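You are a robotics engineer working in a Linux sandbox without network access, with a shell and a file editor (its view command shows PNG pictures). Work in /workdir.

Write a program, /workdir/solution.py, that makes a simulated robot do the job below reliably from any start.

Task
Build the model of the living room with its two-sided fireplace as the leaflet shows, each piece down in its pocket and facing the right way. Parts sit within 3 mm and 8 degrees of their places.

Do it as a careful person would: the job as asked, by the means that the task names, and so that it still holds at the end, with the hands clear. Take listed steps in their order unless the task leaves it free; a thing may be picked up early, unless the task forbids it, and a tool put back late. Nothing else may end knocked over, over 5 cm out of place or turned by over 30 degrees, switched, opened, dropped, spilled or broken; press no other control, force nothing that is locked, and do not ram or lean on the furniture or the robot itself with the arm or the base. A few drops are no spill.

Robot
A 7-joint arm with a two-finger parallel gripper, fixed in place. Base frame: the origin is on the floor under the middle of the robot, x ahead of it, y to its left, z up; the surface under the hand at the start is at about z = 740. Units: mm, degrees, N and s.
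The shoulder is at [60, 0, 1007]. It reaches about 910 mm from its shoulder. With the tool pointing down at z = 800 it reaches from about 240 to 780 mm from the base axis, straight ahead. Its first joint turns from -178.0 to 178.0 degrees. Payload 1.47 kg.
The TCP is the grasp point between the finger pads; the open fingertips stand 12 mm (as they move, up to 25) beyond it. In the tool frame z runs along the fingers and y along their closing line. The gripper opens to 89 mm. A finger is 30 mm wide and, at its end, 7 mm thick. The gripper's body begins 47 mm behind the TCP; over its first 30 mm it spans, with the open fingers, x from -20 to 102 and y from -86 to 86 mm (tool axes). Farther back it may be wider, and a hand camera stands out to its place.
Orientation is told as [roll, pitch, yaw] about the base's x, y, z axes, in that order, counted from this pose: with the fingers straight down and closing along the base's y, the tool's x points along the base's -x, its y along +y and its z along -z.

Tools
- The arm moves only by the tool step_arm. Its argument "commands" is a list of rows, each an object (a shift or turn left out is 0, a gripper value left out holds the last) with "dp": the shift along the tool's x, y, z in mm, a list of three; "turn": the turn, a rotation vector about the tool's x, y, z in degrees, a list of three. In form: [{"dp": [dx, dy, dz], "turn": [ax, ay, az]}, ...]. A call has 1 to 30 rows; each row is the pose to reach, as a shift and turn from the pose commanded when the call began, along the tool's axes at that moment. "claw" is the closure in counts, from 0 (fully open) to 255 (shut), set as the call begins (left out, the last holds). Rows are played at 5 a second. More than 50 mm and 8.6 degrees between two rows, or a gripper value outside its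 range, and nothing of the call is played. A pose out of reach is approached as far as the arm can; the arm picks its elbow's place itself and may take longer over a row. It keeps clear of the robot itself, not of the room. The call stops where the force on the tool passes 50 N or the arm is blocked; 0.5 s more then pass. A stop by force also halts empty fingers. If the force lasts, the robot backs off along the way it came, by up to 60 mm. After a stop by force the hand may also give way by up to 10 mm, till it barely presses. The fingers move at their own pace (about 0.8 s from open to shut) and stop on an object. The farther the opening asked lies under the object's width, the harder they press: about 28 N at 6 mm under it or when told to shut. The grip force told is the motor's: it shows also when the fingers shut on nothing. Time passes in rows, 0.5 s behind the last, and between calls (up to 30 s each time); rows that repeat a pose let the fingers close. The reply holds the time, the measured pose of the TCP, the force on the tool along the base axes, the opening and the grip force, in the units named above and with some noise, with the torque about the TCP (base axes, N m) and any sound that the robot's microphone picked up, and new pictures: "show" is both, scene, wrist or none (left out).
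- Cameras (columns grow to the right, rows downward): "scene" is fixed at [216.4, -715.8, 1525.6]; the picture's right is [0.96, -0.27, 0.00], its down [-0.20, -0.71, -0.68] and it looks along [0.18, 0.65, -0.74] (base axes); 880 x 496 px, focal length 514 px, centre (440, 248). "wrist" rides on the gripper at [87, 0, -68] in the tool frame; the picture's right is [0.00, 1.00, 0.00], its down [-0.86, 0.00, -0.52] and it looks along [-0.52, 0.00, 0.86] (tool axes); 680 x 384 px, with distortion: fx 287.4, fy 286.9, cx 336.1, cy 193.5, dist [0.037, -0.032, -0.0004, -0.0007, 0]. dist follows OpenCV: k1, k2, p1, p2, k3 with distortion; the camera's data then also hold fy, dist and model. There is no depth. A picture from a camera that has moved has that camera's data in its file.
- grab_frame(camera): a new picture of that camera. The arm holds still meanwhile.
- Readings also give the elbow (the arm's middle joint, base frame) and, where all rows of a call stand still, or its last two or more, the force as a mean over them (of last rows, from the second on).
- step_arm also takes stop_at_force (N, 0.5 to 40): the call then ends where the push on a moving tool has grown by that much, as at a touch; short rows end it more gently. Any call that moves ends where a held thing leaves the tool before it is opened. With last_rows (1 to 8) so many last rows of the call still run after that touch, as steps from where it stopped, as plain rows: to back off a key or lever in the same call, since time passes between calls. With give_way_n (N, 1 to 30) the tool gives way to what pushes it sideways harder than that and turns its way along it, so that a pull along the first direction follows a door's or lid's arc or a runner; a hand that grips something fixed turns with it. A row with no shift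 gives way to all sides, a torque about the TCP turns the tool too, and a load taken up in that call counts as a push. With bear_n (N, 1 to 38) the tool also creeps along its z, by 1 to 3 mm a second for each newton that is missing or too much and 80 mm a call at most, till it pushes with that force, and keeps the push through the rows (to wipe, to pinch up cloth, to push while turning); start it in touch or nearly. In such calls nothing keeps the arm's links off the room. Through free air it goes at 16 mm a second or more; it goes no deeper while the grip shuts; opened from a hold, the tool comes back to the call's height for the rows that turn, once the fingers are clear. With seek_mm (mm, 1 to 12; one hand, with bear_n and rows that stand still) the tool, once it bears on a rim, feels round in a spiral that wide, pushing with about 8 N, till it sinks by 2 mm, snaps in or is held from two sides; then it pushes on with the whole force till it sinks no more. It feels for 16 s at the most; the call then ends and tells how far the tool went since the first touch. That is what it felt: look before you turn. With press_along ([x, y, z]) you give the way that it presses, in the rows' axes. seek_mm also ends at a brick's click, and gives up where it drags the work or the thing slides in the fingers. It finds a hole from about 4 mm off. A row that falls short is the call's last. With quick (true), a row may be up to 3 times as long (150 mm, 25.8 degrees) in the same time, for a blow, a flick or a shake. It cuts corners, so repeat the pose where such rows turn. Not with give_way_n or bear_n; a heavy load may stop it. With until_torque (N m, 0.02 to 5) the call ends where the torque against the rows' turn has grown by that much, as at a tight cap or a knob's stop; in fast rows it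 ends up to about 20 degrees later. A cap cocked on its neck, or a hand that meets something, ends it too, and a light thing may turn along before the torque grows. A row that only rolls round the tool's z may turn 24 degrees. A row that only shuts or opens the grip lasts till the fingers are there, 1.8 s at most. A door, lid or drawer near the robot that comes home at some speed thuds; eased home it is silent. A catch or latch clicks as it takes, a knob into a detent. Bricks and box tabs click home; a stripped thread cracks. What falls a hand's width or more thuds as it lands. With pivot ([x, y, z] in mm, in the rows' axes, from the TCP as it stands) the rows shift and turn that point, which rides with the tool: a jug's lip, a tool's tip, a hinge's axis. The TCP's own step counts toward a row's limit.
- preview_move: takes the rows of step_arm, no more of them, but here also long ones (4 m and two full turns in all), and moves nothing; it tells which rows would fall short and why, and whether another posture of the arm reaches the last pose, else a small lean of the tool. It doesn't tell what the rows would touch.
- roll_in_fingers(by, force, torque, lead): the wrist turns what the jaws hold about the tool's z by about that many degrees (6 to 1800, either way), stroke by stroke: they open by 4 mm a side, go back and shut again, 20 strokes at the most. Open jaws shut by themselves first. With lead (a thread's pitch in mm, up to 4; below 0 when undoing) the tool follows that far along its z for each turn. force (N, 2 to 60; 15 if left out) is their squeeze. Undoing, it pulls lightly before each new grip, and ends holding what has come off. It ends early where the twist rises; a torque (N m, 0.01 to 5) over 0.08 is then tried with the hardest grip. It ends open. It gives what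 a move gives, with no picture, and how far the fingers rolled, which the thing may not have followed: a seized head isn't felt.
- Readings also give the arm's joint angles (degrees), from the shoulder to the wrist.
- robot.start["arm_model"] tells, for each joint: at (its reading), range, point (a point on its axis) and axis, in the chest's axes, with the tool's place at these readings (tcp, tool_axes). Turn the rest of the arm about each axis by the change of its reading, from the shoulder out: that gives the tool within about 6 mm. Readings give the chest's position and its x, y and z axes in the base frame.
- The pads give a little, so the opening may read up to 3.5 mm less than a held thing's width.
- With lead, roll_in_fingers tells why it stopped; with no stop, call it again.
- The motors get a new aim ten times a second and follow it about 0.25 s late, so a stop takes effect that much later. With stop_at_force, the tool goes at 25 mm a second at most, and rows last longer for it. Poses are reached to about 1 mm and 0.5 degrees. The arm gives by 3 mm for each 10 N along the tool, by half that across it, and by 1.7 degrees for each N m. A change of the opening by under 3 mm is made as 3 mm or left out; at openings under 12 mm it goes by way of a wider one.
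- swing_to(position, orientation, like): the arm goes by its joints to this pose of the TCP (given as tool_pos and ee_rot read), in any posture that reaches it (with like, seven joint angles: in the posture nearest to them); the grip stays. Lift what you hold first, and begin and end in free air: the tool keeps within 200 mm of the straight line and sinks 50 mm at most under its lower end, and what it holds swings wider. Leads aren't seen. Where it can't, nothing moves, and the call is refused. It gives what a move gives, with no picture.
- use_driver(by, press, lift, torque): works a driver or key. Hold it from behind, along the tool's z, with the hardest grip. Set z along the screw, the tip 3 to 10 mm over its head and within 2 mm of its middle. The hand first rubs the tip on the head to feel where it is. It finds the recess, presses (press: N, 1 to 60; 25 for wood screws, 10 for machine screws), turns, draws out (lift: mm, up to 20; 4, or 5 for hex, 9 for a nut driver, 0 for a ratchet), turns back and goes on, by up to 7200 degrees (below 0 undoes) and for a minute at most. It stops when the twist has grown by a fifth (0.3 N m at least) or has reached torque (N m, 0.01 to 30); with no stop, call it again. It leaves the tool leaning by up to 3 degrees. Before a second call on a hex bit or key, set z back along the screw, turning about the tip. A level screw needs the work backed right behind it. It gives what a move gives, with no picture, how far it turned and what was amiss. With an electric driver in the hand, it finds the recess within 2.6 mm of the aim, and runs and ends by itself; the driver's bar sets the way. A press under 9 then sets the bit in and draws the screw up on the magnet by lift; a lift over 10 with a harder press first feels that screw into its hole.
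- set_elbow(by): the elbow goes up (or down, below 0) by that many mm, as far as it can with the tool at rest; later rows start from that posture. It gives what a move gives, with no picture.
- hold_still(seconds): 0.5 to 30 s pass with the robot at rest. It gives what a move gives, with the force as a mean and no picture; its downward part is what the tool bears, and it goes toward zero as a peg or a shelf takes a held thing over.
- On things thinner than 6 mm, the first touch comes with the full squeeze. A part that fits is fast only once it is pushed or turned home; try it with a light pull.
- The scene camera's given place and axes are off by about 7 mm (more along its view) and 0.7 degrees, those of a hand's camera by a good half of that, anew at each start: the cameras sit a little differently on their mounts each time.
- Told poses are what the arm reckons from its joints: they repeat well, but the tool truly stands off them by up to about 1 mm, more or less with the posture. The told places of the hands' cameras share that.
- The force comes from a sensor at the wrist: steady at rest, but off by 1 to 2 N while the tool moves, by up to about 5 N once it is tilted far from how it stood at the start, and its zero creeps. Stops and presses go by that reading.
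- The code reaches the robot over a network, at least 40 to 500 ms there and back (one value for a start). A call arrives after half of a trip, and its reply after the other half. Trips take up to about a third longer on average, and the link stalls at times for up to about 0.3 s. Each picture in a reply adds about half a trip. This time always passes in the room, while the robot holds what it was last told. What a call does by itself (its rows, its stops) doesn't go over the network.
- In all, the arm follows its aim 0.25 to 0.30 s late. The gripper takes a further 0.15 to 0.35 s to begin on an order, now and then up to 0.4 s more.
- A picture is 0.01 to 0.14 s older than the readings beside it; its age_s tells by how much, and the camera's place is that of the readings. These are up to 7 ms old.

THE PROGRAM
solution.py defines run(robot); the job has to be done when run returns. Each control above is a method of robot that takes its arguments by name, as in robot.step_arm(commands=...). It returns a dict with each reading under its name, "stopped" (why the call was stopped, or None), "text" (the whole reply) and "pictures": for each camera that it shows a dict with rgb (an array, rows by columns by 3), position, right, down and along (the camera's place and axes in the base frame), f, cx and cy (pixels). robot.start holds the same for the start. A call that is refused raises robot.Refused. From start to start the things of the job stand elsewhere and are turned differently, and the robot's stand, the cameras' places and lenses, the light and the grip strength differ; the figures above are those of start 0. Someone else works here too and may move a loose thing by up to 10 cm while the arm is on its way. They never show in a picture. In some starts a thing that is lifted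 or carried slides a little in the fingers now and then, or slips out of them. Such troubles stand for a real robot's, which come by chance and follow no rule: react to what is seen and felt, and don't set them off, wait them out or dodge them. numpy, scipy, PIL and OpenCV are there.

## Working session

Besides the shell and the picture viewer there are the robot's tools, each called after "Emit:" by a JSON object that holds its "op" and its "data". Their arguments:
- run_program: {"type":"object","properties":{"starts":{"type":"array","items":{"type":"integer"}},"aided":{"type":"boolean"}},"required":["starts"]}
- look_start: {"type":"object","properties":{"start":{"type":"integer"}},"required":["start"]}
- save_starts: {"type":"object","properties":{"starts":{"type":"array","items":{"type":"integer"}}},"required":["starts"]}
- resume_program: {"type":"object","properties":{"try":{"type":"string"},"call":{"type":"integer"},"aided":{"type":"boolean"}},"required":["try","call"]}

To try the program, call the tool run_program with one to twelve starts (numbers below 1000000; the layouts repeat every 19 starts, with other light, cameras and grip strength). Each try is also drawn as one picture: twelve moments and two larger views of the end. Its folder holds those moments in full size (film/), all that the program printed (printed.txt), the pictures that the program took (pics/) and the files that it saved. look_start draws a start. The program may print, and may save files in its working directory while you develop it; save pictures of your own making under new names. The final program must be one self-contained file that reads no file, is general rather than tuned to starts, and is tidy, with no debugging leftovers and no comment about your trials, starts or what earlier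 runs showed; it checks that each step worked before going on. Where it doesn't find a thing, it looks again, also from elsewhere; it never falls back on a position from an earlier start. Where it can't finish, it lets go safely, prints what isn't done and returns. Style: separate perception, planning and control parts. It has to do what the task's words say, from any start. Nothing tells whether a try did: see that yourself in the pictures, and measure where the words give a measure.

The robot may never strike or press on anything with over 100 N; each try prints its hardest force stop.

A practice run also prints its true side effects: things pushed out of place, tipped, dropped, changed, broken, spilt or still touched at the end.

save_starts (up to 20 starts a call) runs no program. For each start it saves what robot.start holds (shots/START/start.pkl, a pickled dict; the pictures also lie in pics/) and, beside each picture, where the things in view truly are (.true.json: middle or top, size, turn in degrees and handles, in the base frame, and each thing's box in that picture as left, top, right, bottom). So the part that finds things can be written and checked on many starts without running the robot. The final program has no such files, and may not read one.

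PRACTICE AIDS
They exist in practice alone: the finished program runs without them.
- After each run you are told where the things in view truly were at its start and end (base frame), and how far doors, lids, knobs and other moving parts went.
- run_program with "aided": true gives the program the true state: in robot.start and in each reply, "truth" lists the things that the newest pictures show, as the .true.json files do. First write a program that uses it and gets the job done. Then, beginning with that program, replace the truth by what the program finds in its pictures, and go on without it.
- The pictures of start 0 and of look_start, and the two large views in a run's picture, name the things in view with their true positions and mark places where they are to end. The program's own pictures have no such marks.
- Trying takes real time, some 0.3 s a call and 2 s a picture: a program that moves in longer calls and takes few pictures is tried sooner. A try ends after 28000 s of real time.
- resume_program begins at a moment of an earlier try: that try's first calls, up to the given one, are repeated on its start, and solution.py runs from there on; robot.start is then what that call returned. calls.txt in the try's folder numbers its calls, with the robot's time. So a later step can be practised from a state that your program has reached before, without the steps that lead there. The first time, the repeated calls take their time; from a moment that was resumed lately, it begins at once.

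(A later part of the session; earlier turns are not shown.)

```bash
cd /workdir && cat src/f_planning.py src/g_grasping.py
```

```text
# ======================================================================================
# Planning: what is in the way, where to look from, and how to get there
# ======================================================================================

MAP_LOW, MAP_SIZE = np.array([-720, -380]), np.array([1440, 800])
MAX_LEAN = 58.0
FINGER_GAP = 5.0
MARGIN, CLEARANCE = 16, 13.0  # kept beside and above things on the way


def block_skin(block, step):
    """Points on those faces of a part of the hand that can look downward."""
    points = lattice(*[np.linspace(low, high, int(np.ceil((high - low) / step)) + 1) for low, high in block.T])
    return points[np.isclose(points[:, 0], block[0, 0]) | np.isclose(points, block[1])[:, [0, 2]].any(1)]


@cache
def hand_points(opening):
    """The hand's outline in the tool frame; the fingertips also as they stand once they have closed on a piece."""
    fingers, closed = finger_blocks(opening), finger_blocks(max(opening - 2 * FINGER_GAP - 2, 0))
    fingers[:4, 1, 2] += closed[0, 1, 2] - fingers[0, 1, 2]
    return np.vstack([block_skin(block, 6) for block in fingers[:4]]
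                     + [block_skin(block, 10) for block in (*fingers[4:], *BODY_BLOCKS)])


def apply_all(poses, points):
    return points @ poses[:, :3, :3].transpose(0, 2, 1) + poses[:, None, :3, 3]


class Terrain:
    """The height of whatever stands on the table, on a millimetre map; what clears it can also be lifted."""

    def __init__(self, frame, bodies):
        self.local = inverse(frame)
        x, y = np.meshgrid(*[low + np.arange(size) for low, size in zip(MAP_LOW, MAP_SIZE)], indexing="ij", sparse=True)
        behind = y - BACK_OF_WORKPLACE
        leaflet, heaps = behind * np.where(behind > 185, 10, 1.75), np.clip(3 * behind, 0, 130) * (np.abs(x) > 250)
        self.heights = (np.maximum(leaflet, heaps) + frame[2, 3]).astype(np.float32)
        self.add(bodies)

    def add(self, bodies):
        for body in bodies:
            points = body.points
            np.maximum.at(self.heights, self.cells(points), points[:, 2])
        self.heights = cv2.morphologyEx(self.heights, cv2.MORPH_CLOSE, np.ones((5, 5)))
        self.widened = {}

    def plus(self, body):
        terrain = copy.copy(self)
        terrain.heights = self.heights.copy()
        terrain.add([body])
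        return terrain

    def raised(self, height):
        terrain = copy.copy(self)
        terrain.heights, terrain.widened = np.maximum(self.heights, np.float32(height)), {}
        return terrain

    def cells(self, points):
        cells = np.clip(np.rint(apply(self.local, points)[..., :2] - MAP_LOW).astype(int), 0, MAP_SIZE - 1)
        return cells[..., 0], cells[..., 1]

    def heights_within(self, margin):
        """The map of the greatest height within the margin of each place."""
        if margin not in self.widened:
            kind = cv2.MORPH_ELLIPSE if margin < 10 else cv2.MORPH_RECT
            self.widened[margin] = cv2.dilate(self.heights, cv2.getStructuringElement(kind, (2 * margin + 1,) * 2))
        return self.widened[margin]

    def headroom(self, poses, points, *margins):
        """For each margin and pose, how far the points that ride with the pose stay above the terrain."""
        placed = apply_all(poses, points)
        cells = self.cells(placed)
        return np.array([(placed[..., 2] - self.heights_within(margin)[cells]).min(1) for margin in margins])

    def room_round(self, places, free):
        """How far each place is from the nearest cell of the map that is not free."""
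        return ndimage.distance_transform_edt(free[::2, ::2])[tuple(np.array(self.cells(places)) // 2)] * 2


def parking_spots(workplace, terrain, shape, count):
    """Level, free places for the shape, with as much room round them as can be had and well within reach."""
    places = apply(workplace.table, lattice(np.arange(-520, 521, 8), np.arange(-165, 141, 8), [0]))
    places[:, 2] = workplace.ground(places)
    level = terrain.room_round(places, cv2.morphologyEx(terrain.heights, cv2.MORPH_GRADIENT, np.ones((3, 3))) < 2)
    open_round = terrain.room_round(places, terrain.heights < workplace.table[2, 3] + PLATE_SIZE[2] + 2)
    merit = (np.minimum(level - shape.radius, 25) + 0.5 * np.minimum(open_round, 150)
             - 0.15 * np.abs(np.linalg.norm(places[:, :2], axis=1) - 500))
    taken = workplace.plate.covers(places) | (terrain.heights[terrain.cells(places)] > places[:, 2] + 2)
    merit[taken | (level < np.linalg.norm(shape.high[:2]) + 6)] = -np.inf
    spots = []
    while len(spots) < count and np.isfinite(merit.max()):
        spots.append(places[merit.argmax()])
        merit[np.linalg.norm(places - spots[-1], axis=1) < 150] = -np.inf
    return spots


def milestones(corners):
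    return np.r_[0, np.cumsum(np.linalg.norm(np.diff(corners, axis=0), axis=1) + 1e-6)]


def along(corners, shares):
    """The places at these shares of the way through the corners."""
    marks = milestones(corners)
    return np.transpose([np.interp(shares * marks[-1], marks, values) for values in np.transpose(corners)])


def glide(start, goal, step=40.0, about=0.0, via=(), via_leans=()):
    """Poses on the straight way to the goal, short enough for rows; the hand yaws by roughly the given angle."""
    (yaw, lean), (end_yaw, end_lean) = split_turn(start[:3, :3]), split_turn(goal[:3, :3])
    spin, places, leans = about + wrap(end_yaw - yaw - about), [start[:3, 3], *via, goal[:3, 3]], [lean, *via_leans, end_lean]
    count = int(max(milestones(places)[-1] / step, (abs(spin) + 1.1 * milestones(leans)[-1]) / 7.8)) + 1
    shares, poses = np.arange(1, count + 1) / count, np.tile(np.eye(4), (count, 1, 1))
    poses[:, :3, :3], poses[:, :3, 3] = hand_turn(yaw + shares * spin, along(leans, shares)), along(places, shares)
    return list(poses)


def at_height(pose, height):
    return shifted(pose, UP * (height - pose[2, 3]))


class Navigator:
    """Finds reachable, free hand poses and the ways between them."""

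    def __init__(self, kinematics, table):
        self.kinematics, self.table = kinematics, table
        self.waypoints = apply(table, lattice(np.arange(-420, 421, 70), np.arange(-125, 116, 60), [0]))

    def reaches(self, path):
        joints, reached = self.kinematics.solve(path)
        return reached.all() and np.all(np.abs(np.diff(joints, axis=0)) < 35)

    def ways(self, terrain, start, goal, points, stride, via_leans):
        """Ways that clear the terrain, straight or by a waypoint, the lowest and shortest first."""
        first, last = self.kinematics.solve([start, goal])[0]
        spin = (last[0] - first[0]) - (last[6] - first[6])
        ends, options = np.array([start[:3, 3], goal[:3, 3]]), []
        waypoints = self.waypoints * [1, 1, 0] + UP * ends[:, 2].mean()
        detours = np.linalg.norm(waypoints[:, None] - ends, axis=2).sum(1) - np.linalg.norm(ends[1] - ends[0])
        for via in [[]] + [[waypoint] for waypoint in waypoints[np.argsort(detours)[:36]]]:
            way = np.array([start] + glide(start, goal, stride, spin, via, via_leans))
            needed = way[:, 2, 3] + np.maximum(CLEARANCE - terrain.headroom(way, points, MARGIN)[0], 0)
            needed = np.where(needed > way[:, 2, 3], needed, 0)
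            needed = np.maximum(ndimage.maximum_filter1d(needed, 3), way[:, 2, 3])
            way[:, 2, 3] = np.minimum(np.maximum.accumulate(needed), np.maximum.accumulate(needed[::-1])[::-1])
            options.append(((milestones(way[:, :2, 3])[-1] + 150) * np.mean((way[:, 2, 3] - self.table[2, 3]) ** 2), way))
        return [way for _, way in sorted(options, key=itemgetter(0))]

    def route(self, terrain, start, goal, points, stride):
        """The best way that the arm can take, if need be with the hand upright in between; None if there is none."""
        for via_leans in ([], [0 * UP]):
            for way in self.ways(terrain, start, goal, points, stride, via_leans):
                path = [pose for a, b in itertools.pairwise([start, *way, goal]) for pose in glide(a, b, 1.3 * stride)]
                if self.reaches(path):
                    return path
        return None

    def viewpoint(self, terrain, camera, target, eye, preferred_yaw=None):
        """The hand pose, leaning as little as it can, that puts the camera at the eye, facing the target."""
        along = unit(target - eye)
        right = unit(np.cross(along, direction(45) + UP))
        poses = np.array([make_pose(eye, np.c_[right, np.cross(along, right), along] @ turn(UP * roll)) @ inverse(camera)
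                          for roll in range(0, 360, 12)])
        cost = angle_between(poses[:, :3, 2], -UP)
        joints, usable = self.kinematics.solve(poses)
        usable &= (cost < MAX_LEAN) & (np.abs(joints[:, 6]) < 160) & (joints[:, 3] > 45)
        usable &= terrain.headroom(poses, hand_points(FULL_OPENING), MARGIN)[0] > CLEARANCE
        if preferred_yaw is not None:
            cost += 0.1 * np.abs(wrap(heading(-poses[:, :3, 0].T) - preferred_yaw))
        return poses[np.where(usable, cost, np.inf).argmin()] if usable.any() else None

    def tour(self, terrain, camera, frame, stations, start):
        """Viewpoints, in a handy order, for rows of target x and y, bearing, angle from the vertical and distance."""
        poses = []
        for x, y, bearing, slant, distance in stations:
            target, bearing = apply(frame, [x, y, 22]), bearing + heading(frame[:3, 0])
            for swerve, share in ((0, 1), (20, 1), (-20, 1), (0, 0.6), (45, 0.8), (-45, 0.8)):
                angle = np.radians(slant * share)
                eye = target + distance * (np.sin(angle) * direction(bearing + swerve) + np.cos(angle) * UP)
                pose = self.viewpoint(terrain, camera, target, eye, bearing + 180)
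                if pose is not None:
                    poses.append(pose)
                    break
        wrist = self.kinematics.solve([start] + poses)[0][:, 6]
        return [poses[i] for i in np.argsort(wrist[1:] * -np.sign(wrist[0]))]


# ======================================================================================
# Planning: how to hold a piece, and by which moves to bring it to its place
# ======================================================================================

PAD_WIDTH, PAD_LENGTH, JAW_DEPTH = 30, 39, 54
NOTHING = -999.0


def thickness_maps(shape, axes):
    """The shape's two outer faces along the middle one of the axes, on a millimetre grid round its middle."""
    half = np.abs(axes.T) @ (shape.high - shape.middle)
    grids = [np.arange(-np.ceil(h) - 1, np.ceil(h) + 1, step) + step / 2 for h, step in zip(half, (1, 0.5, 1))]
    solid = (shape.material_at(shape.middle + lattice(*grids) @ axes.T) != AIR).reshape([len(g) for g in grids])
    faces = [np.where(solid, side * grids[1][:, None] + 0.25, NOTHING).max(1) for side in (1, -1)]
    return np.stack(faces, -1).astype(np.float32), np.array([grids[0][0], grids[2][0]])


def pad_fits(shape, axes, faces, corner, swing):
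    """The grasps with the hand swung so far about its closing line, rated by where the pads touch."""
    hand = axes @ turn([0, swing, 0])
    mass, depths = (shape.centre_of_mass - shape.middle) @ hand, (shape.edges.point - shape.middle) @ hand[:, 2]
    sides, ends = mass[0] + np.arange(-24, 25, 6), np.arange(min(depths.max() - 2, depths.min() + JAW_DEPTH), depths.min() + 3, -2.5)
    tips = lattice(sides, [0], ends)
    pad = lattice(spread(-PAD_WIDTH / 2, PAD_WIDTH / 2, 1), [0], spread(-JAW_DEPTH, 0, 1))
    between = sample(faces, ((tips[:, None] + pad) @ turn([0, swing, 0]).T)[..., [2, 0]] - corner[::-1], cv2.INTER_NEAREST)
    outer = between.max(1)
    touch = (between > outer[:, None] - 0.9).all(-1) & (pad[:, 2] > -PAD_LENGTH)
    width, area = outer.sum(1), np.maximum(touch.sum(1), 1)
    centre = touch @ pad / area[:, None]
    spreads = np.sqrt(np.maximum(touch @ pad ** 2 / area[:, None] - centre ** 2, 0.01))[:, [0, 2]]
    tips[:, 1] = (outer[:, 0] - outer[:, 1]) / 2
    cost = (10 / np.linalg.norm(spreads, axis=1) + 3 / spreads.min(1) + np.linalg.norm((tips + centre - mass) * [1, 0.7, 0.3], axis=1) / 10
            + (centre[:, 0] / 7) ** 2 + (3 / np.minimum(centre[:, 2], -0.5)) ** 2 + (centre[:, 2] / 30) ** 2)
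    good = (width > 3) & (width < FULL_OPENING - 2 * FINGER_GAP) & (area > 15) & (cost < 12)
    places = shape.middle + (tips[good] - UP * tip_length(width[good])[:, None]) @ hand.T
    poses = [make_pose(place, hand @ turn(UP * flip)) for place in places for flip in (0, 180)]
    return Samples(pose=np.reshape(poses, (-1, 4, 4)), width=np.repeat(width[good], 2), cost=np.repeat(cost[good], 2))


@cache
def grasps(shape, from_above):
    """Ways to hold the shape: the tool's pose in its axes, the width held, and a cost for a weak hold."""
    found = []
    for axes in (np.eye(3), turn(UP * 90), turn([90, 0, 0]))[:3 - from_above]:
        if shape.folds or abs(axes[0, 1]) < 0.5:
            faces, corner = thickness_maps(shape, axes)
            found += [pad_fits(shape, axes, faces, corner, swing) for swing in (range(135, 226, 15) if from_above else range(0, 360, 15))]
    return Samples.joined(found)


def twins(shape, pose):
    """The poses in which the shape looks the same; for a round one, some of them."""
    if shape.folds:
        return np.array([pose @ flat_pose(0, 0, 0, 360 / shape.folds * i) for i in range(shape.folds)])
    if abs(pose[2, 2]) < 0.9:
        return np.array([pose @ flat_pose(0, 0, 0, heading(pose[2, :2]))])
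    return np.array([pose @ flat_pose(0, 0, 0, spin) for spin in range(0, 360, 18)])


def upright(pose):
    return pose[2, 2] > 0.9


def opening_for(width):
    return min(2 * round(width / 2 + FINGER_GAP), FULL_OPENING)


def lean_cost(tools):
    return (angle_between(tools[..., :3, 2], -UP) / 32) ** 2


@dataclass
class Transfer:
    """One move of a piece: the tool's pose in its axes, the width held, and its poses before and after."""

    piece: Body
    grasp: np.ndarray
    width: float
    source: np.ndarray
    target: np.ndarray
    cost: float
    remainder: float = 0.0  # the cost of the moves that have to follow
    step: Step = None  # the step that it completes, if any

    @property
    def total(self):
        return self.cost + self.remainder


def cheapest(transfers):
    return min((t for t in transfers if t and np.isfinite(t.total)), key=lambda transfer: transfer.total, default=None)


class GraspPlanner:
    """Chooses the grasps that bring one piece to a pose, setting it down in between if need be."""

    def __init__(self, kinematics, camera, workplace, piece, shunned):
        self.kinematics, self.camera, self.workplace, self.shunned = kinematics, camera, workplace, shunned
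        self.piece, self.shape = piece, piece.shape
        self.terrain = Terrain(workplace.table, workplace.bodies(piece))

    def room_costs(self, pose, tools, widths):
        """What speaks against the hand at each of these poses, round the piece at its pose, for lack of room."""
        costs, openings = np.empty(len(tools)), np.array([opening_for(width) for width in widths])
        with_piece = self.terrain.plus(Body(self.shape, pose))
        for opening in np.unique(openings):
            points, these = hand_points(opening), np.flatnonzero(openings == opening)
            for rows in np.array_split(these, len(these) // 200 + 1):
                room = self.terrain.headroom(tools[rows], points, 2, 4, 7, 12)
                tight = [2, 0.8, 0.3] @ (room[1:] < 1.5) + 1.5 * np.exp((1.5 - room[0].clip(0)) / 2)
                costs[rows] = np.where(with_piece.headroom(tools[rows], points, 2)[0] > 1.5, tight, np.inf)
        eyes = (tools @ self.camera)[:, :3, 3]
        sights = eyes[:, None] + (apply(pose, self.shape.middle) - eyes)[:, None] * np.linspace(0.1, 0.9, 17)[:, None]
        return costs + 2 * (sights[..., 2] < self.terrain.heights[self.terrain.cells(sights)]).any(1)

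    def reach_costs(self, tools):
        """What speaks against the arm's posture at these poses and above them."""
        _, kinds, kind_of = np.unique(np.round(tools[:, :3] * [20, 20, 20, 0.08]), True, True, axis=0)
        joints, reached = self.kinematics.solve(tools[kinds])
        reached &= self.kinematics.solve([shifted(tool, 70 * UP) for tool in tools[kinds]])[1]
        elbow, _, wrist, roll = np.abs(joints[:, 3:]).T
        return np.where(reached & (roll < 162), 2 * (42 / elbow) ** 6 + (15 / wrist) ** 2 + (roll / 160) ** 6, np.inf)[kind_of.ravel()]

    def rate(self, pose, options):
        """For each grasp, its least cost with the piece so placed, and the twin of the pose that gives it."""
        poses = twins(self.shape, pose)
        tools = poses[:, None] @ options.pose
        usable = (np.abs(tools[..., 2, 1]) < 0.65) & (angle_between(tools[..., :3, 2], -UP) < MAX_LEAN + 5)
        costs = np.where(usable, lean_cost(tools) + 8 * tools[..., 2, 1] ** 2, np.inf)
        for failed in self.shunned:
            costs += 3 * (np.linalg.norm((tools - failed)[..., :3, :] * [1, 1, 1, 0.03], axis=(-2, -1)) < 0.6)
        if usable.any():
            costs[usable] += self.room_costs(pose, tools[usable], np.broadcast_to(options.width, usable.shape)[usable])
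        usable = np.isfinite(costs)
        if usable.any():
            costs[usable] += self.reach_costs(tools[usable])
        return Samples(cost=costs.min(0), pose=poses[costs.argmin(0)])

    def link(self, options, source, target, remainder=0.0):
        costs = options.cost + source.cost + target.cost
        best = costs.argmin()
        return Transfer(self.piece, options.pose[best], options.width[best], source.pose[best], target.pose[best], costs[best], remainder)

    def direct(self, target):
        """The cheapest single transfer of the upright piece, or None."""
        source, options = self.piece.pose, grasps(self.shape, True)
        bound = options.cost + sum(lean_cost(twins(self.shape, pose)[0] @ options.pose) for pose in (source, target))
        order, best = np.argsort(bound), None
        for first in range(0, len(order), 80):
            if best and best.cost < bound[order[first]] + 1:
                break
            some = options.where(order[first:first + 80])
            best = cheapest([self.link(some, self.rate(source, some), self.rate(target, some)), best])
        return best

    def stops(self, rests, terrain):
        """Poses in which the piece may be set down on the way."""
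        spots = parking_spots(self.workplace, terrain, self.shape, 2)
        return [flat_pose(*spot, yaw + heading(spot) + 45 * count) @ rest for rest in rests for count, spot in enumerate(spots)
                for yaw in (range(0, 360, 90) if self.shape.folds or not upright(rest) else [0])]

    def indirect(self, target, rests):
        """The first transfer of the cheapest chain by way of such rests; the last starts from an upright one."""
        stops = self.stops(rests, self.terrain)
        options = grasps(self.shape, all(upright(pose) for pose in (self.piece.pose, *rests)))
        options = options.where(options.cost < options.cost.min() + 6)
        start, goal, *rated = [self.rate(pose, options) for pose in (self.piece.pose, target, *stops)]
        onward = np.array([self.link(options, stop, goal).cost + 3 if upright(pose) else np.inf for pose, stop in zip(stops, rated)])
        hops = np.array([[(options.cost + a.cost + b.cost).min() + 3 for b in rated] for a in rated])
        for _ in range(2 * bool(stops)):
            onward = np.minimum(onward, (hops + onward).min(1))
        return cheapest(self.link(options, start, stop, remainder) for stop, remainder in zip(rated, onward))

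    def toward(self, step):
        """The next transfer on the piece's way to the step's place, or None."""
        target = self.workplace.place(step)
        best = self.direct(target) if upright(self.piece.pose) else None
        if best:
            best.step = step
        for rests, enough in ((self.shape.rests[:1], 14), (self.shape.rests, 30)):
            if not best or best.total > enough:
                best = cheapest([best, self.indirect(target, rests)])
        return best

    def aside(self):
        """A transfer to a free spot at some distance, or None."""
        standing = upright(self.piece.pose)
        stops = self.stops(self.shape.rests[:1 if standing else None], self.terrain.plus(self.piece))
        options = grasps(self.shape, standing)
        start = self.rate(self.piece.pose, options)
        return cheapest(self.link(options, start, self.rate(stop, options), 4 * (not upright(stop))) for stop in stops)

    def put_by(self, grasp, width):
        """A free pose for the piece that is already so held, or None."""
        options = Samples(pose=grasp[None], width=np.array([width]), cost=np.zeros(1))
        rated = [self.rate(stop, options) for stop in self.stops(self.shape.rests[:1], self.terrain)]
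        transfer = cheapest(self.link(options, stop, stop) for stop in rated)
        return transfer and transfer.target


def next_transfer(planner, workplace, step):
    """What to move next for the step: its own piece or, if that can't be done, a piece that is in the way."""
    placed = Body(SHAPES[step.kind], workplace.place(step))
    intruders = sorted((piece for piece in workplace.loose if piece.stands_over(placed)), key=lambda piece: -piece.middle[2])
    candidates = [piece for piece in workplace.loose if piece.kind == step.kind and set(intruders) <= {piece}]
    best = cheapest(planner(piece).toward(step) for piece in candidates)
    if best or not (candidates or intruders):
        return best
    crowded = np.array([body.middle for body in (placed, *candidates)])
    distances = {piece: np.linalg.norm(crowded - piece.middle, axis=1).min() for piece in workplace.loose if piece not in candidates}
    neighbours = [piece for piece in sorted(distances, key=distances.get) if distances[piece] < 130]
    return next(filter(None, (planner(piece).aside() for piece in intruders + neighbours)), None)
```

```bash
cd /workdir && cat src/h_control.py
```

```text
# ======================================================================================
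# Control: the arm
# ======================================================================================


class Setback(Exception):
    """A step went wrong in a way that a fresh look and a new try may mend."""


class Arm:
    """Plays planned poses on the robot and keeps its latest reading."""

    def __init__(self, robot):
        self.robot, self.reading = robot, robot.start
        self.shut, self.load = False, 0.0  # whether the fingers press, and the width of the piece that they hold

    @property
    def pose(self):
        return tool_pose(self.reading)

    @property
    def opening(self):
        return self.reading["gripper_width"]

    def call(self, control, **arguments):
        try:
            self.reading = control(**arguments)
        except self.robot.Refused as refusal:
            raise Setback(f"a move was refused ({refusal})") from refusal

    def play(self, poses, look=False, **options):
        """One call of step_arm; True if nothing stopped it."""
        steps = inverse(self.pose) @ np.array(poses)
        rows = [{"dp": step[:3, 3].tolist(), "turn": turn_vector(step[:3, :3]).tolist()} for step in steps]
        self.call(self.robot.step_arm, commands=rows, show="wrist" if look else "none", **options)
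        stopped = self.reading["stopped"] or ""
        if self.load and (self.opening < self.load - 3 or "left the tool" in stopped):
            self.load = 0.0
            raise Setback("the piece slipped in the fingers or out of them")
        return not stopped

    def limber_up(self):
        """Turns the wrist away from its limit and raises the elbow, the posture that all plans assume."""
        spin = np.clip(self.reading["joint angles"][6], -75, 75)
        self.follow(glide(self.pose, nudged(self.pose, np.r_[0, 0, 0, spin * UP])))
        self.call(self.robot.set_elbow, by=150)

    def follow(self, path, look=False, **options):
        """Along the path, in as many calls as it needs, with a picture at the end if wanted."""
        path = list(path) + [path[-1]] * (3 if look else 1)
        while path:
            turned = Rotation.from_matrix(np.array(path)[:30, :3, :3] @ self.pose[:3, :3].T).magnitude()
            count = int(np.argmax(np.r_[turned > np.radians(165), True]))
            count -= 4 * (0 < len(path) - count < 4)
            if not self.play(path[:count], look and count == len(path), **options):
                return False
            path = path[count:]
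        return True

    def creep(self, goal, step, force, look=False):
        """Straight to the goal in rows of that length; False if a touch ended the move."""
        return self.follow(glide(self.pose, goal, step=step), look, stop_at_force=force)

    def align(self, goal):
        """Takes out what is left between the pose and a goal close by, as far as the arm's smallest step allows."""
        for _ in range(3):
            if np.all(np.abs(twist_between(self.pose, goal)) < [0.5, 0.5, 1.5, 0.5, 0.5, 0.35]):
                break
            self.follow(glide(self.pose, goal, step=5))

    def ease_in(self):
        """Pushes lightly downward and gives way sideways, so that a rim's bevel guides the piece; then eases off."""
        self.play([self.pose] * 12, bear_n=5, give_way_n=1, press_along=(self.pose[:3, :3].T @ -UP).tolist())
        self.play([shifted(self.pose, UP * np.clip(self.reading["force"][2] / 2.5 - 0.5, 0, 2))])

    def grip(self):
        self.shut = True
        self.play([self.pose] * 4, look=True, claw=255)

    def open(self, opening):
        self.shut, self.load = False, 0.0
        self.play([self.pose] * 4, claw=claw_for(opening))

    def let_go(self, floor):
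        """Lowers whatever the fingers still hold till it rests, opens them a little, and rises."""
        self.load = 0.0
        self.play([self.pose] * 3)
        if self.shut and self.opening > 2:
            self.creep(at_height(self.pose, floor + tip_length(self.opening)), 2, 2.5)
            self.open(opening_for(self.opening))
        self.shut = False
        self.creep(shifted(self.pose, 60 * UP), 5, 8)


def claw_for(opening):
    return int(round(255 * (1 - opening / FULL_OPENING)))


# ======================================================================================
# Control: looking round
# ======================================================================================

# Rows of target x and y on the table, bearing, angle from the vertical and distance of the camera.
PLATE_STATIONS = [(-100, -45, 0, 31, 250), (100, 45, 0, 31, 250), (100, -45, 180, 31, 250), (-100, 45, 180, 31, 250),
                  (0, 0, 90, 31, 260), (0, 0, 270, 31, 260), (0, 0, 45, 4, 250), (0, 0, 225, 4, 250),
                  (0, 0, 170, 52, 280), (0, 0, 330, 52, 280)]
TRAY_PLACES = {-1: (-345, -10), 1: (345, -10)}
PLATE_PLACE = (0, -10)
TALLEST_LOOSE = max(shape.high[2] for shape in SHAPES.values()) + TRAY_FLOOR


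def stations_round(x, y, turned, distance):
    return [(x, y, bearing + turned, 31, distance) for bearing in range(0, 360, 60)] + [(x, y, turned, 3, distance + 10)]


class Scout:
    """Moves the camera round and keeps the knowledge of the workplace up to date."""

    def __init__(self, arm):
        self.arm, self.mount, self.gain = arm, np.eye(4), 1.0
        self.workplace = self.navigator = None
        self.kinematics = Kinematics(arm.reading)
        self.camera = inverse(arm.pose) @ self.view().pose
        self.bearings = itertools.count(0, 25)
        self.unfound = []  # the kinds that the latest survey did not find

    def view(self):
        return View(self.arm.reading, mount=self.mount, gain=self.gain)

    def terrain(self, *without):
        return Terrain(self.workplace.table, self.workplace.bodies(*without))

    def fly(self, goal, opening):
        """Takes the empty hand to the goal, if it can over all that may stand about unseen, and takes a picture."""
        terrain, points = self.terrain(), hand_points(max(opening, opening_for(self.arm.opening - 2 * FINGER_GAP)))
        for option in (terrain.raised(self.workplace.table[2, 3] + TALLEST_LOOSE), terrain):
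            if path := self.navigator.route(option, self.arm.pose, goal, points, 32):
                return self.arm.follow(path, look=True, claw=claw_for(opening))
        return False

    def visit(self, stations):
        """Readings with pictures from those of the stations that the arm can get to."""
        terrain = self.terrain().raised(self.workplace.table[2, 3] + TALLEST_LOOSE)
        tour = self.navigator.tour(terrain, self.camera, self.workplace.table, stations, self.arm.pose)
        return [self.arm.reading for pose in tour if self.fly(pose, FULL_OPENING)]

    def lay_out(self, plate):
        table = flat_pose(*plate[:2, 3], plate[2, 3] - PLATE_SIZE[2], heading(plate[:3, 0]))
        self.workplace = Workplace(table, Body(PLATE, plate, "plate"))
        self.navigator = Navigator(self.kinematics, table)

    def find_plate(self):
        """Finds the plate from afar, then measures it, and with it the camera's mount and colours, from close by."""
        views = [View(self.arm.reading, "scene"), self.view()]
        centre = np.array([450, 0, TABLE_HEIGHT + PLATE_SIZE[2]])
        self.arm.limber_up()
        for _ in range(3):
            plate, _ = search_plate(views, centre, 520, np.arange(0, 360, 4), 5)
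            plate, _ = search_plate(views, plate[:3, 3], 30, heading(plate[:3, 0]) + np.arange(-4, 4, 0.5), 2.5)
            self.lay_out(plate)
            readings = self.visit(PLATE_STATIONS)
            if calibration := calibrate([View(reading) for reading in readings], plate):
                self.mount, plate = calibration
                self.gain = white_balance([View(reading, mount=self.mount) for reading in readings], plate)
                self.camera = self.camera @ self.mount
                note("cal", mount=self.mount, gain=self.gain, plate=plate)  # DEBUG
                return self.lay_out(plate)
            views += [View(reading) for reading in readings]
        raise Setback("the plate was not found")

    def views_of(self, place, distance=320):
        """Views from all round a place on the table, each time from new bearings."""
        readings = self.visit(stations_round(*place, next(self.bearings), distance))
        if len(readings) < 3:
            raise Setback("the camera could not be brought round the place")
        return [View(reading, mount=self.mount, gain=self.gain) for reading in readings]

    def take_stock(self, seen):
        """Brings the workplace up to date by the views of some places."""
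        workplace = self.workplace
        patches = [(views, workplace.table @ flat_pose(*place, 0)) for place, views in seen.items()]
        for views, frame in patches:
            note("stock", frame=frame, loose=[(b.kind, b.pose) for b in workplace.loose], built=[(LEAFLET.index(s), b.pose) for s, b in workplace.built.items()], trays=[b.pose for b in workplace.trays], plate=workplace.plate.pose, table=workplace.table, tools=[v.tool for v in views], missing=workplace.missing())  # DEBUG
            workplace.review(views, frame)
        workplace.search(patches)
        note("searched", missing=workplace.missing())  # DEBUG

    def survey(self):
        """Finds the trays and the pieces in and beside them, and looks over the plate if some are still missing."""
        workplace = self.workplace
        seen = {place: self.views_of(place) for place in TRAY_PLACES.values()}
        workplace.trays = [tray for side, place in TRAY_PLACES.items() if (tray := find_tray(seen[place], workplace.table, side))]
        self.take_stock(seen)
        if workplace.missing():
            self.inspect(PLATE_PLACE)
        self.unfound = workplace.missing()

    def inspect(self, place):
        self.take_stock({place: self.views_of(place, 280)})

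    def look_about(self):
        """Looks round where the hand is, and farther if that leaves a piece missing."""
        self.inspect(tuple(np.clip(apply(inverse(self.workplace.table), self.arm.pose[:3, 3])[:2], [-420, -110], [420, 50])))
        if Counter(self.workplace.missing()) - Counter(self.unfound):
            self.survey()


# ======================================================================================
# Control: taking a piece and putting it down
# ======================================================================================

# Where, beside the place as it is seen, the piece is offered to it in turn.
OFFERS = [0 * UP] * 2 + [1.7 * direction(angle) for angle in (0, 180, 60, 240, 120, 300)]
SLIDE_ROOM = 8.0  # how far a piece may slide down the fingers and still clear things as planned


class Handler:
    """Carries out one transfer, checking by sight and touch as it goes."""

    def __init__(self, scout, planner, transfer):
        self.scout, self.arm, self.workplace = scout, scout.arm, scout.workplace
        self.planner, self.transfer, self.piece = planner, transfer, transfer.piece
        self.opening, self.grip = opening_for(transfer.width), inverse(transfer.grasp)
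        self.terrain, self.imprint = planner.terrain, None

    @property
    def others(self):
        return self.workplace.bodies(self.piece)

    @property
    def load_points(self):
        points = Body(self.piece.shape, self.grip).points
        points = points[thinned(points, 4)]
        return np.vstack([hand_points(self.opening), points, points + [0, 0, SLIDE_ROOM]])

    @staticmethod
    def above(terrain, tool, points, least):
        """The pose over the given one at which the points clear the terrain round them."""
        return shifted(tool, UP * max(least, CLEARANCE + 1 - terrain.headroom(tool[None], points, MARGIN)[0, 0]))

    def sight_piece(self, views):
        """Refits the piece where it stands, and gives the pose from which to grip it."""
        piece = self.piece
        before = piece.pose  # DEBUG
        piece.pose = fit_pose(piece.shape, piece.pose, views, self.others, [2, 2, 0.3, 0.1, 0.1, 2], (6, 4, 3, 2, 2))
        note("sight", kind=piece.kind, pose=piece.pose, moved=twist_between(before, piece.pose), credit=credit(piece, views[-1:], self.others))  # DEBUG
        if credit(piece, views[:1], self.others) < DOUBTFUL:
            raise Setback("the piece is not where it was")
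        return nearest_twin(piece.shape, piece.pose, self.transfer.source) @ self.transfer.grasp

    def take(self, check_neighbours):
        piece = self.piece
        hover = self.above(self.terrain.plus(piece), self.transfer.source @ self.transfer.grasp, hand_points(self.opening), 60)
        if not self.scout.fly(hover, self.opening):
            raise Setback("the way to the piece is not free")
        views = [self.scout.view()]
        tool = self.sight_piece(views)
        if check_neighbours and any(self.workplace.shows_gone(other, views) for other in self.workplace.loose if other is not piece):
            raise Setback("another piece has been moved")
        self.arm.align(at_height(tool, hover[2, 3]))
        if not self.arm.creep(shifted(tool, 4 * UP), 5, 4, look=True):
            raise Setback("the fingers met something")
        tool = self.sight_piece(views + [self.scout.view()])
        if not self.arm.creep(tool, 1, 3):
            note("floor")  # DEBUG
            self.arm.follow([shifted(self.arm.pose, UP)])
        self.arm.grip()
        if not -4.5 < self.arm.opening - self.transfer.width < 2.5:
            raise Setback("the fingers did not close on the piece")
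        self.arm.load, view = self.arm.opening, self.scout.view()
        self.imprint = Imprint(piece.shape, nearest_twin(piece.shape, piece.pose, self.transfer.source), view, self.others)
        self.grip = inverse(view.tool) @ self.imprint.pose_in(view)
        note("closed", kind=piece.kind, width=self.arm.opening, want=self.transfer.width, grip=self.grip, seen=nearest_twin(piece.shape, piece.pose, self.transfer.source), off=twist_between(inverse(self.transfer.grasp), self.grip), marks=self.imprint.marks.count)  # DEBUG
        if not self.arm.creep(shifted(self.arm.pose, 12 * UP), 3, 8):
            raise Setback("the piece is caught")

    def sight_grip(self):
        """Refits the piece in the fingers; False if it has shifted so that its pose is in doubt."""
        view = self.scout.view()
        share = self.imprint.follow(view)
        self.piece.pose = self.imprint.pose_in(view)
        self.grip = inverse(view.tool) @ self.piece.pose
        note("grip", kind=self.piece.kind, grip=self.grip, share=share, width=self.arm.opening)  # DEBUG
        return share > 0.33

    def carry(self, target, least):
        """Brings the piece, low and slowly, to stand over the target, and gives the height of the tool there."""
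        hover = self.above(self.terrain, target @ inverse(self.grip), self.load_points, least)
        path = self.scout.navigator.route(self.terrain, self.arm.pose, hover, self.load_points, 20)
        if not path or not self.arm.follow(path, look=True):
            raise Setback("the way with the piece is not free")
        return hover[2, 3]

    def tool_for(self, target):
        """The tool's pose that puts the piece, as it is held now, at the target."""
        tool = nearest_twin(self.piece.shape, target, self.piece.pose) @ inverse(self.grip)
        if self.terrain.headroom(tool[None], hand_points(self.opening), 0)[0, 0] < 0:
            raise Setback("there is no room for the hand as it holds the piece now")
        return tool

    def sight_place(self, step):
        """Refits the piece, the plate and what is to bear the piece, and gives the tool's pose for the place."""
        workplace, view = self.workplace, self.scout.view()
        if not self.sight_grip():
            raise Setback("the piece has turned in the fingers")
        plate, support = workplace.plate, workplace.support(step)
        before = workplace.place(step)  # DEBUG
        frame = make_pose(workplace.place(step)[:3, 3])
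        pose = fit_pose(PLATE, plate.pose, [view], workplace.pieces(), [1, 1, 0.5, 0.1, 0.1, 0.5], (5, 3, 2, 2), frame)
        note("plate", support=edge_support(PLATE, pose, [view], workplace.pieces()))  # DEBUG
        if edge_support(PLATE, pose, [view], workplace.pieces())[0] < 0.35:
            raise Setback("the plate is not where it was")
        workplace.move_plate(pose)
        if support is not plate:
            freedom = [0.4, 0.4, 0.05, 0.02, 0.02, 0.7]
            support.pose = fit_pose(support.shape, support.pose, [view], workplace.bodies(support), freedom, (3, 2, 2))
        note("place", plate=plate.pose, place=workplace.place(step), moved=twist_between(before, workplace.place(step)), support=edge_support(support.shape, support.pose, [view], workplace.bodies(support)))  # DEBUG
        return self.tool_for(workplace.place(step))

    def sinks_in(self, step, tool, offset):
        """Lowers the piece from just over the rim; True if it went all the way down."""
        self.arm.align(shifted(tool, offset + (step.depth + 2.5) * UP))
        err = twist_between(tool, self.arm.pose)  # DEBUG
        self.arm.creep(shifted(tool, offset - 6 * UP), 0.8, 2.5)
        first = self.arm.pose[2, 3] - tool[2, 3]  # DEBUG
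        if self.arm.pose[2, 3] - tool[2, 3] > 1.2:
            self.arm.ease_in()
        note("insert", kind=step.kind, first=first, left=self.arm.pose[2, 3] - tool[2, 3], err=err, force=self.arm.reading["force"])  # DEBUG
        return self.arm.pose[2, 3] - tool[2, 3] < min(step.depth - 2.6, 2.4)

    def insert(self, step):
        workplace = self.workplace
        height = self.carry(self.transfer.target, step.depth + 20)
        tool = self.sight_place(step)
        self.arm.align(at_height(tool, height))
        for offset in OFFERS:
            if not self.arm.creep(shifted(tool, (step.depth + 3) * UP), 4, 4, look=True):
                self.arm.follow([shifted(self.arm.pose, 4 * UP)], look=True)
            tool = self.sight_place(step)
            if self.sinks_in(step, tool, offset):
                break
            self.arm.follow([at_height(self.arm.pose, tool[2, 3] + step.depth + 3)])
        else:
            raise Setback("the piece does not go in")
        self.release(workplace.place(step))
        workplace.loose.remove(self.piece)
        workplace.built[step] = self.piece
        if workplace.shows_unseated(step, [self.scout.view()]):
            raise Setback("the piece does not seem to sit in its place")

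    def set_down(self, target):
        height = self.carry(target, 25)
        self.sight_grip()
        tool = self.tool_for(target)
        self.arm.align(at_height(tool, height))
        self.arm.creep(shifted(tool, 4 * UP), 4, 3)
        self.arm.creep(shifted(tool, -6 * UP), 0.8, 2)
        self.release(target)
        piece = self.piece
        piece.pose = fit_pose(piece.shape, piece.pose, [self.scout.view()], self.others, [2, 2, 0.1, 0.1, 0.1, 3], (6, 4, 3, 2, 2))
        if credit(piece, [self.scout.view()], self.others) < DOUBTFUL:
            raise Setback("the piece did not stay as it was put")

    def release(self, target):
        """Opens the fingers, lifts the hand clear and takes a picture."""
        self.piece.pose = nearest_twin(self.piece.shape, target, self.piece.pose)
        self.arm.open(self.opening)
        clear = self.above(self.terrain.plus(self.piece), self.arm.pose, hand_points(self.opening), 45)
        if not self.arm.creep(clear, 5, 6, look=True):
            raise Setback("the fingers met something as they rose")

    def retreat(self):
        """Gets rid of the piece as gently as can be, and leaves it to be found anew."""
        if self.arm.load:
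            with suppress(Setback):
                self.arm.creep(shifted(self.arm.pose, 12 * UP), 3, 8)
                spot = self.planner.put_by(inverse(self.grip), self.transfer.width)
                self.set_down(self.transfer.source if spot is None else spot)
        if self.piece in self.workplace.loose:
            self.workplace.loose.remove(self.piece)
        self.arm.let_go(self.workplace.ground(self.arm.pose[:3, 3]))

    def carry_out(self, check_neighbours):
        try:
            self.take(check_neighbours)
            if self.transfer.step:
                self.insert(self.transfer.step)
            else:
                self.set_down(self.transfer.target)
        except Setback:
            self.retreat()
            raise


# ======================================================================================
# Control: the job
# ======================================================================================

TRIES_PER_STEP = 14


class Builder:
    """Works through the leaflet, and looks afresh whenever something goes wrong."""

    def __init__(self, robot):
        self.scout = Scout(Arm(robot))
        self.shunned = []  # poses of the tool that have not led to a good grip
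        self.just_looked = False

    def planner(self, piece):
        return GraspPlanner(self.scout.kinematics, self.scout.camera, self.scout.workplace, piece, self.shunned)

    def open_steps(self):
        workplace = self.scout.workplace
        return [step for step in LEAFLET if not workplace or step not in workplace.built]

    def advance(self, step):
        transfer = next_transfer(self.planner, self.scout.workplace, step)
        if not transfer:
            note("setback", why="no transfer " + step.kind)  # DEBUG
            return self.scout.survey()
        note("plan", kind=transfer.piece.kind, cost=transfer.cost, total=transfer.total, final=bool(transfer.step), width=transfer.width, lean=angle_between((transfer.source @ transfer.grasp)[:3, 2], -UP), grasp=transfer.grasp, source=transfer.source, target=transfer.target)  # DEBUG
        try:
            Handler(self.scout, self.planner(transfer.piece), transfer).carry_out(check_neighbours=not self.just_looked)
            self.just_looked = False
        except Setback as setback:
            print(f"{transfer.piece.kind}: {setback}; looking again")
            note("setback", why=transfer.piece.kind + ": " + str(setback))  # DEBUG
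            self.shunned.append(transfer.source @ transfer.grasp)
            self.scout.look_about()
            self.just_looked = True

    def build(self):
        self.scout.find_plate()
        self.scout.survey()
        tries = Counter()
        while steps := self.open_steps():
            tries[steps[0]] += 1
            if tries[steps[0]] > TRIES_PER_STEP:
                raise Setback(f"the {steps[0].kind} could not be brought to its place")
            self.advance(steps[0])
            if not self.open_steps():
                self.scout.inspect(PLATE_PLACE)


def run(robot):
    builder = Builder(robot)
    try:
        builder.build()
        print("The model is built.")
    except Setback as setback:
        print(f"Stopped: {setback}. Not in place: {', '.join(step.kind for step in builder.open_steps()) or 'nothing known'}.")
```

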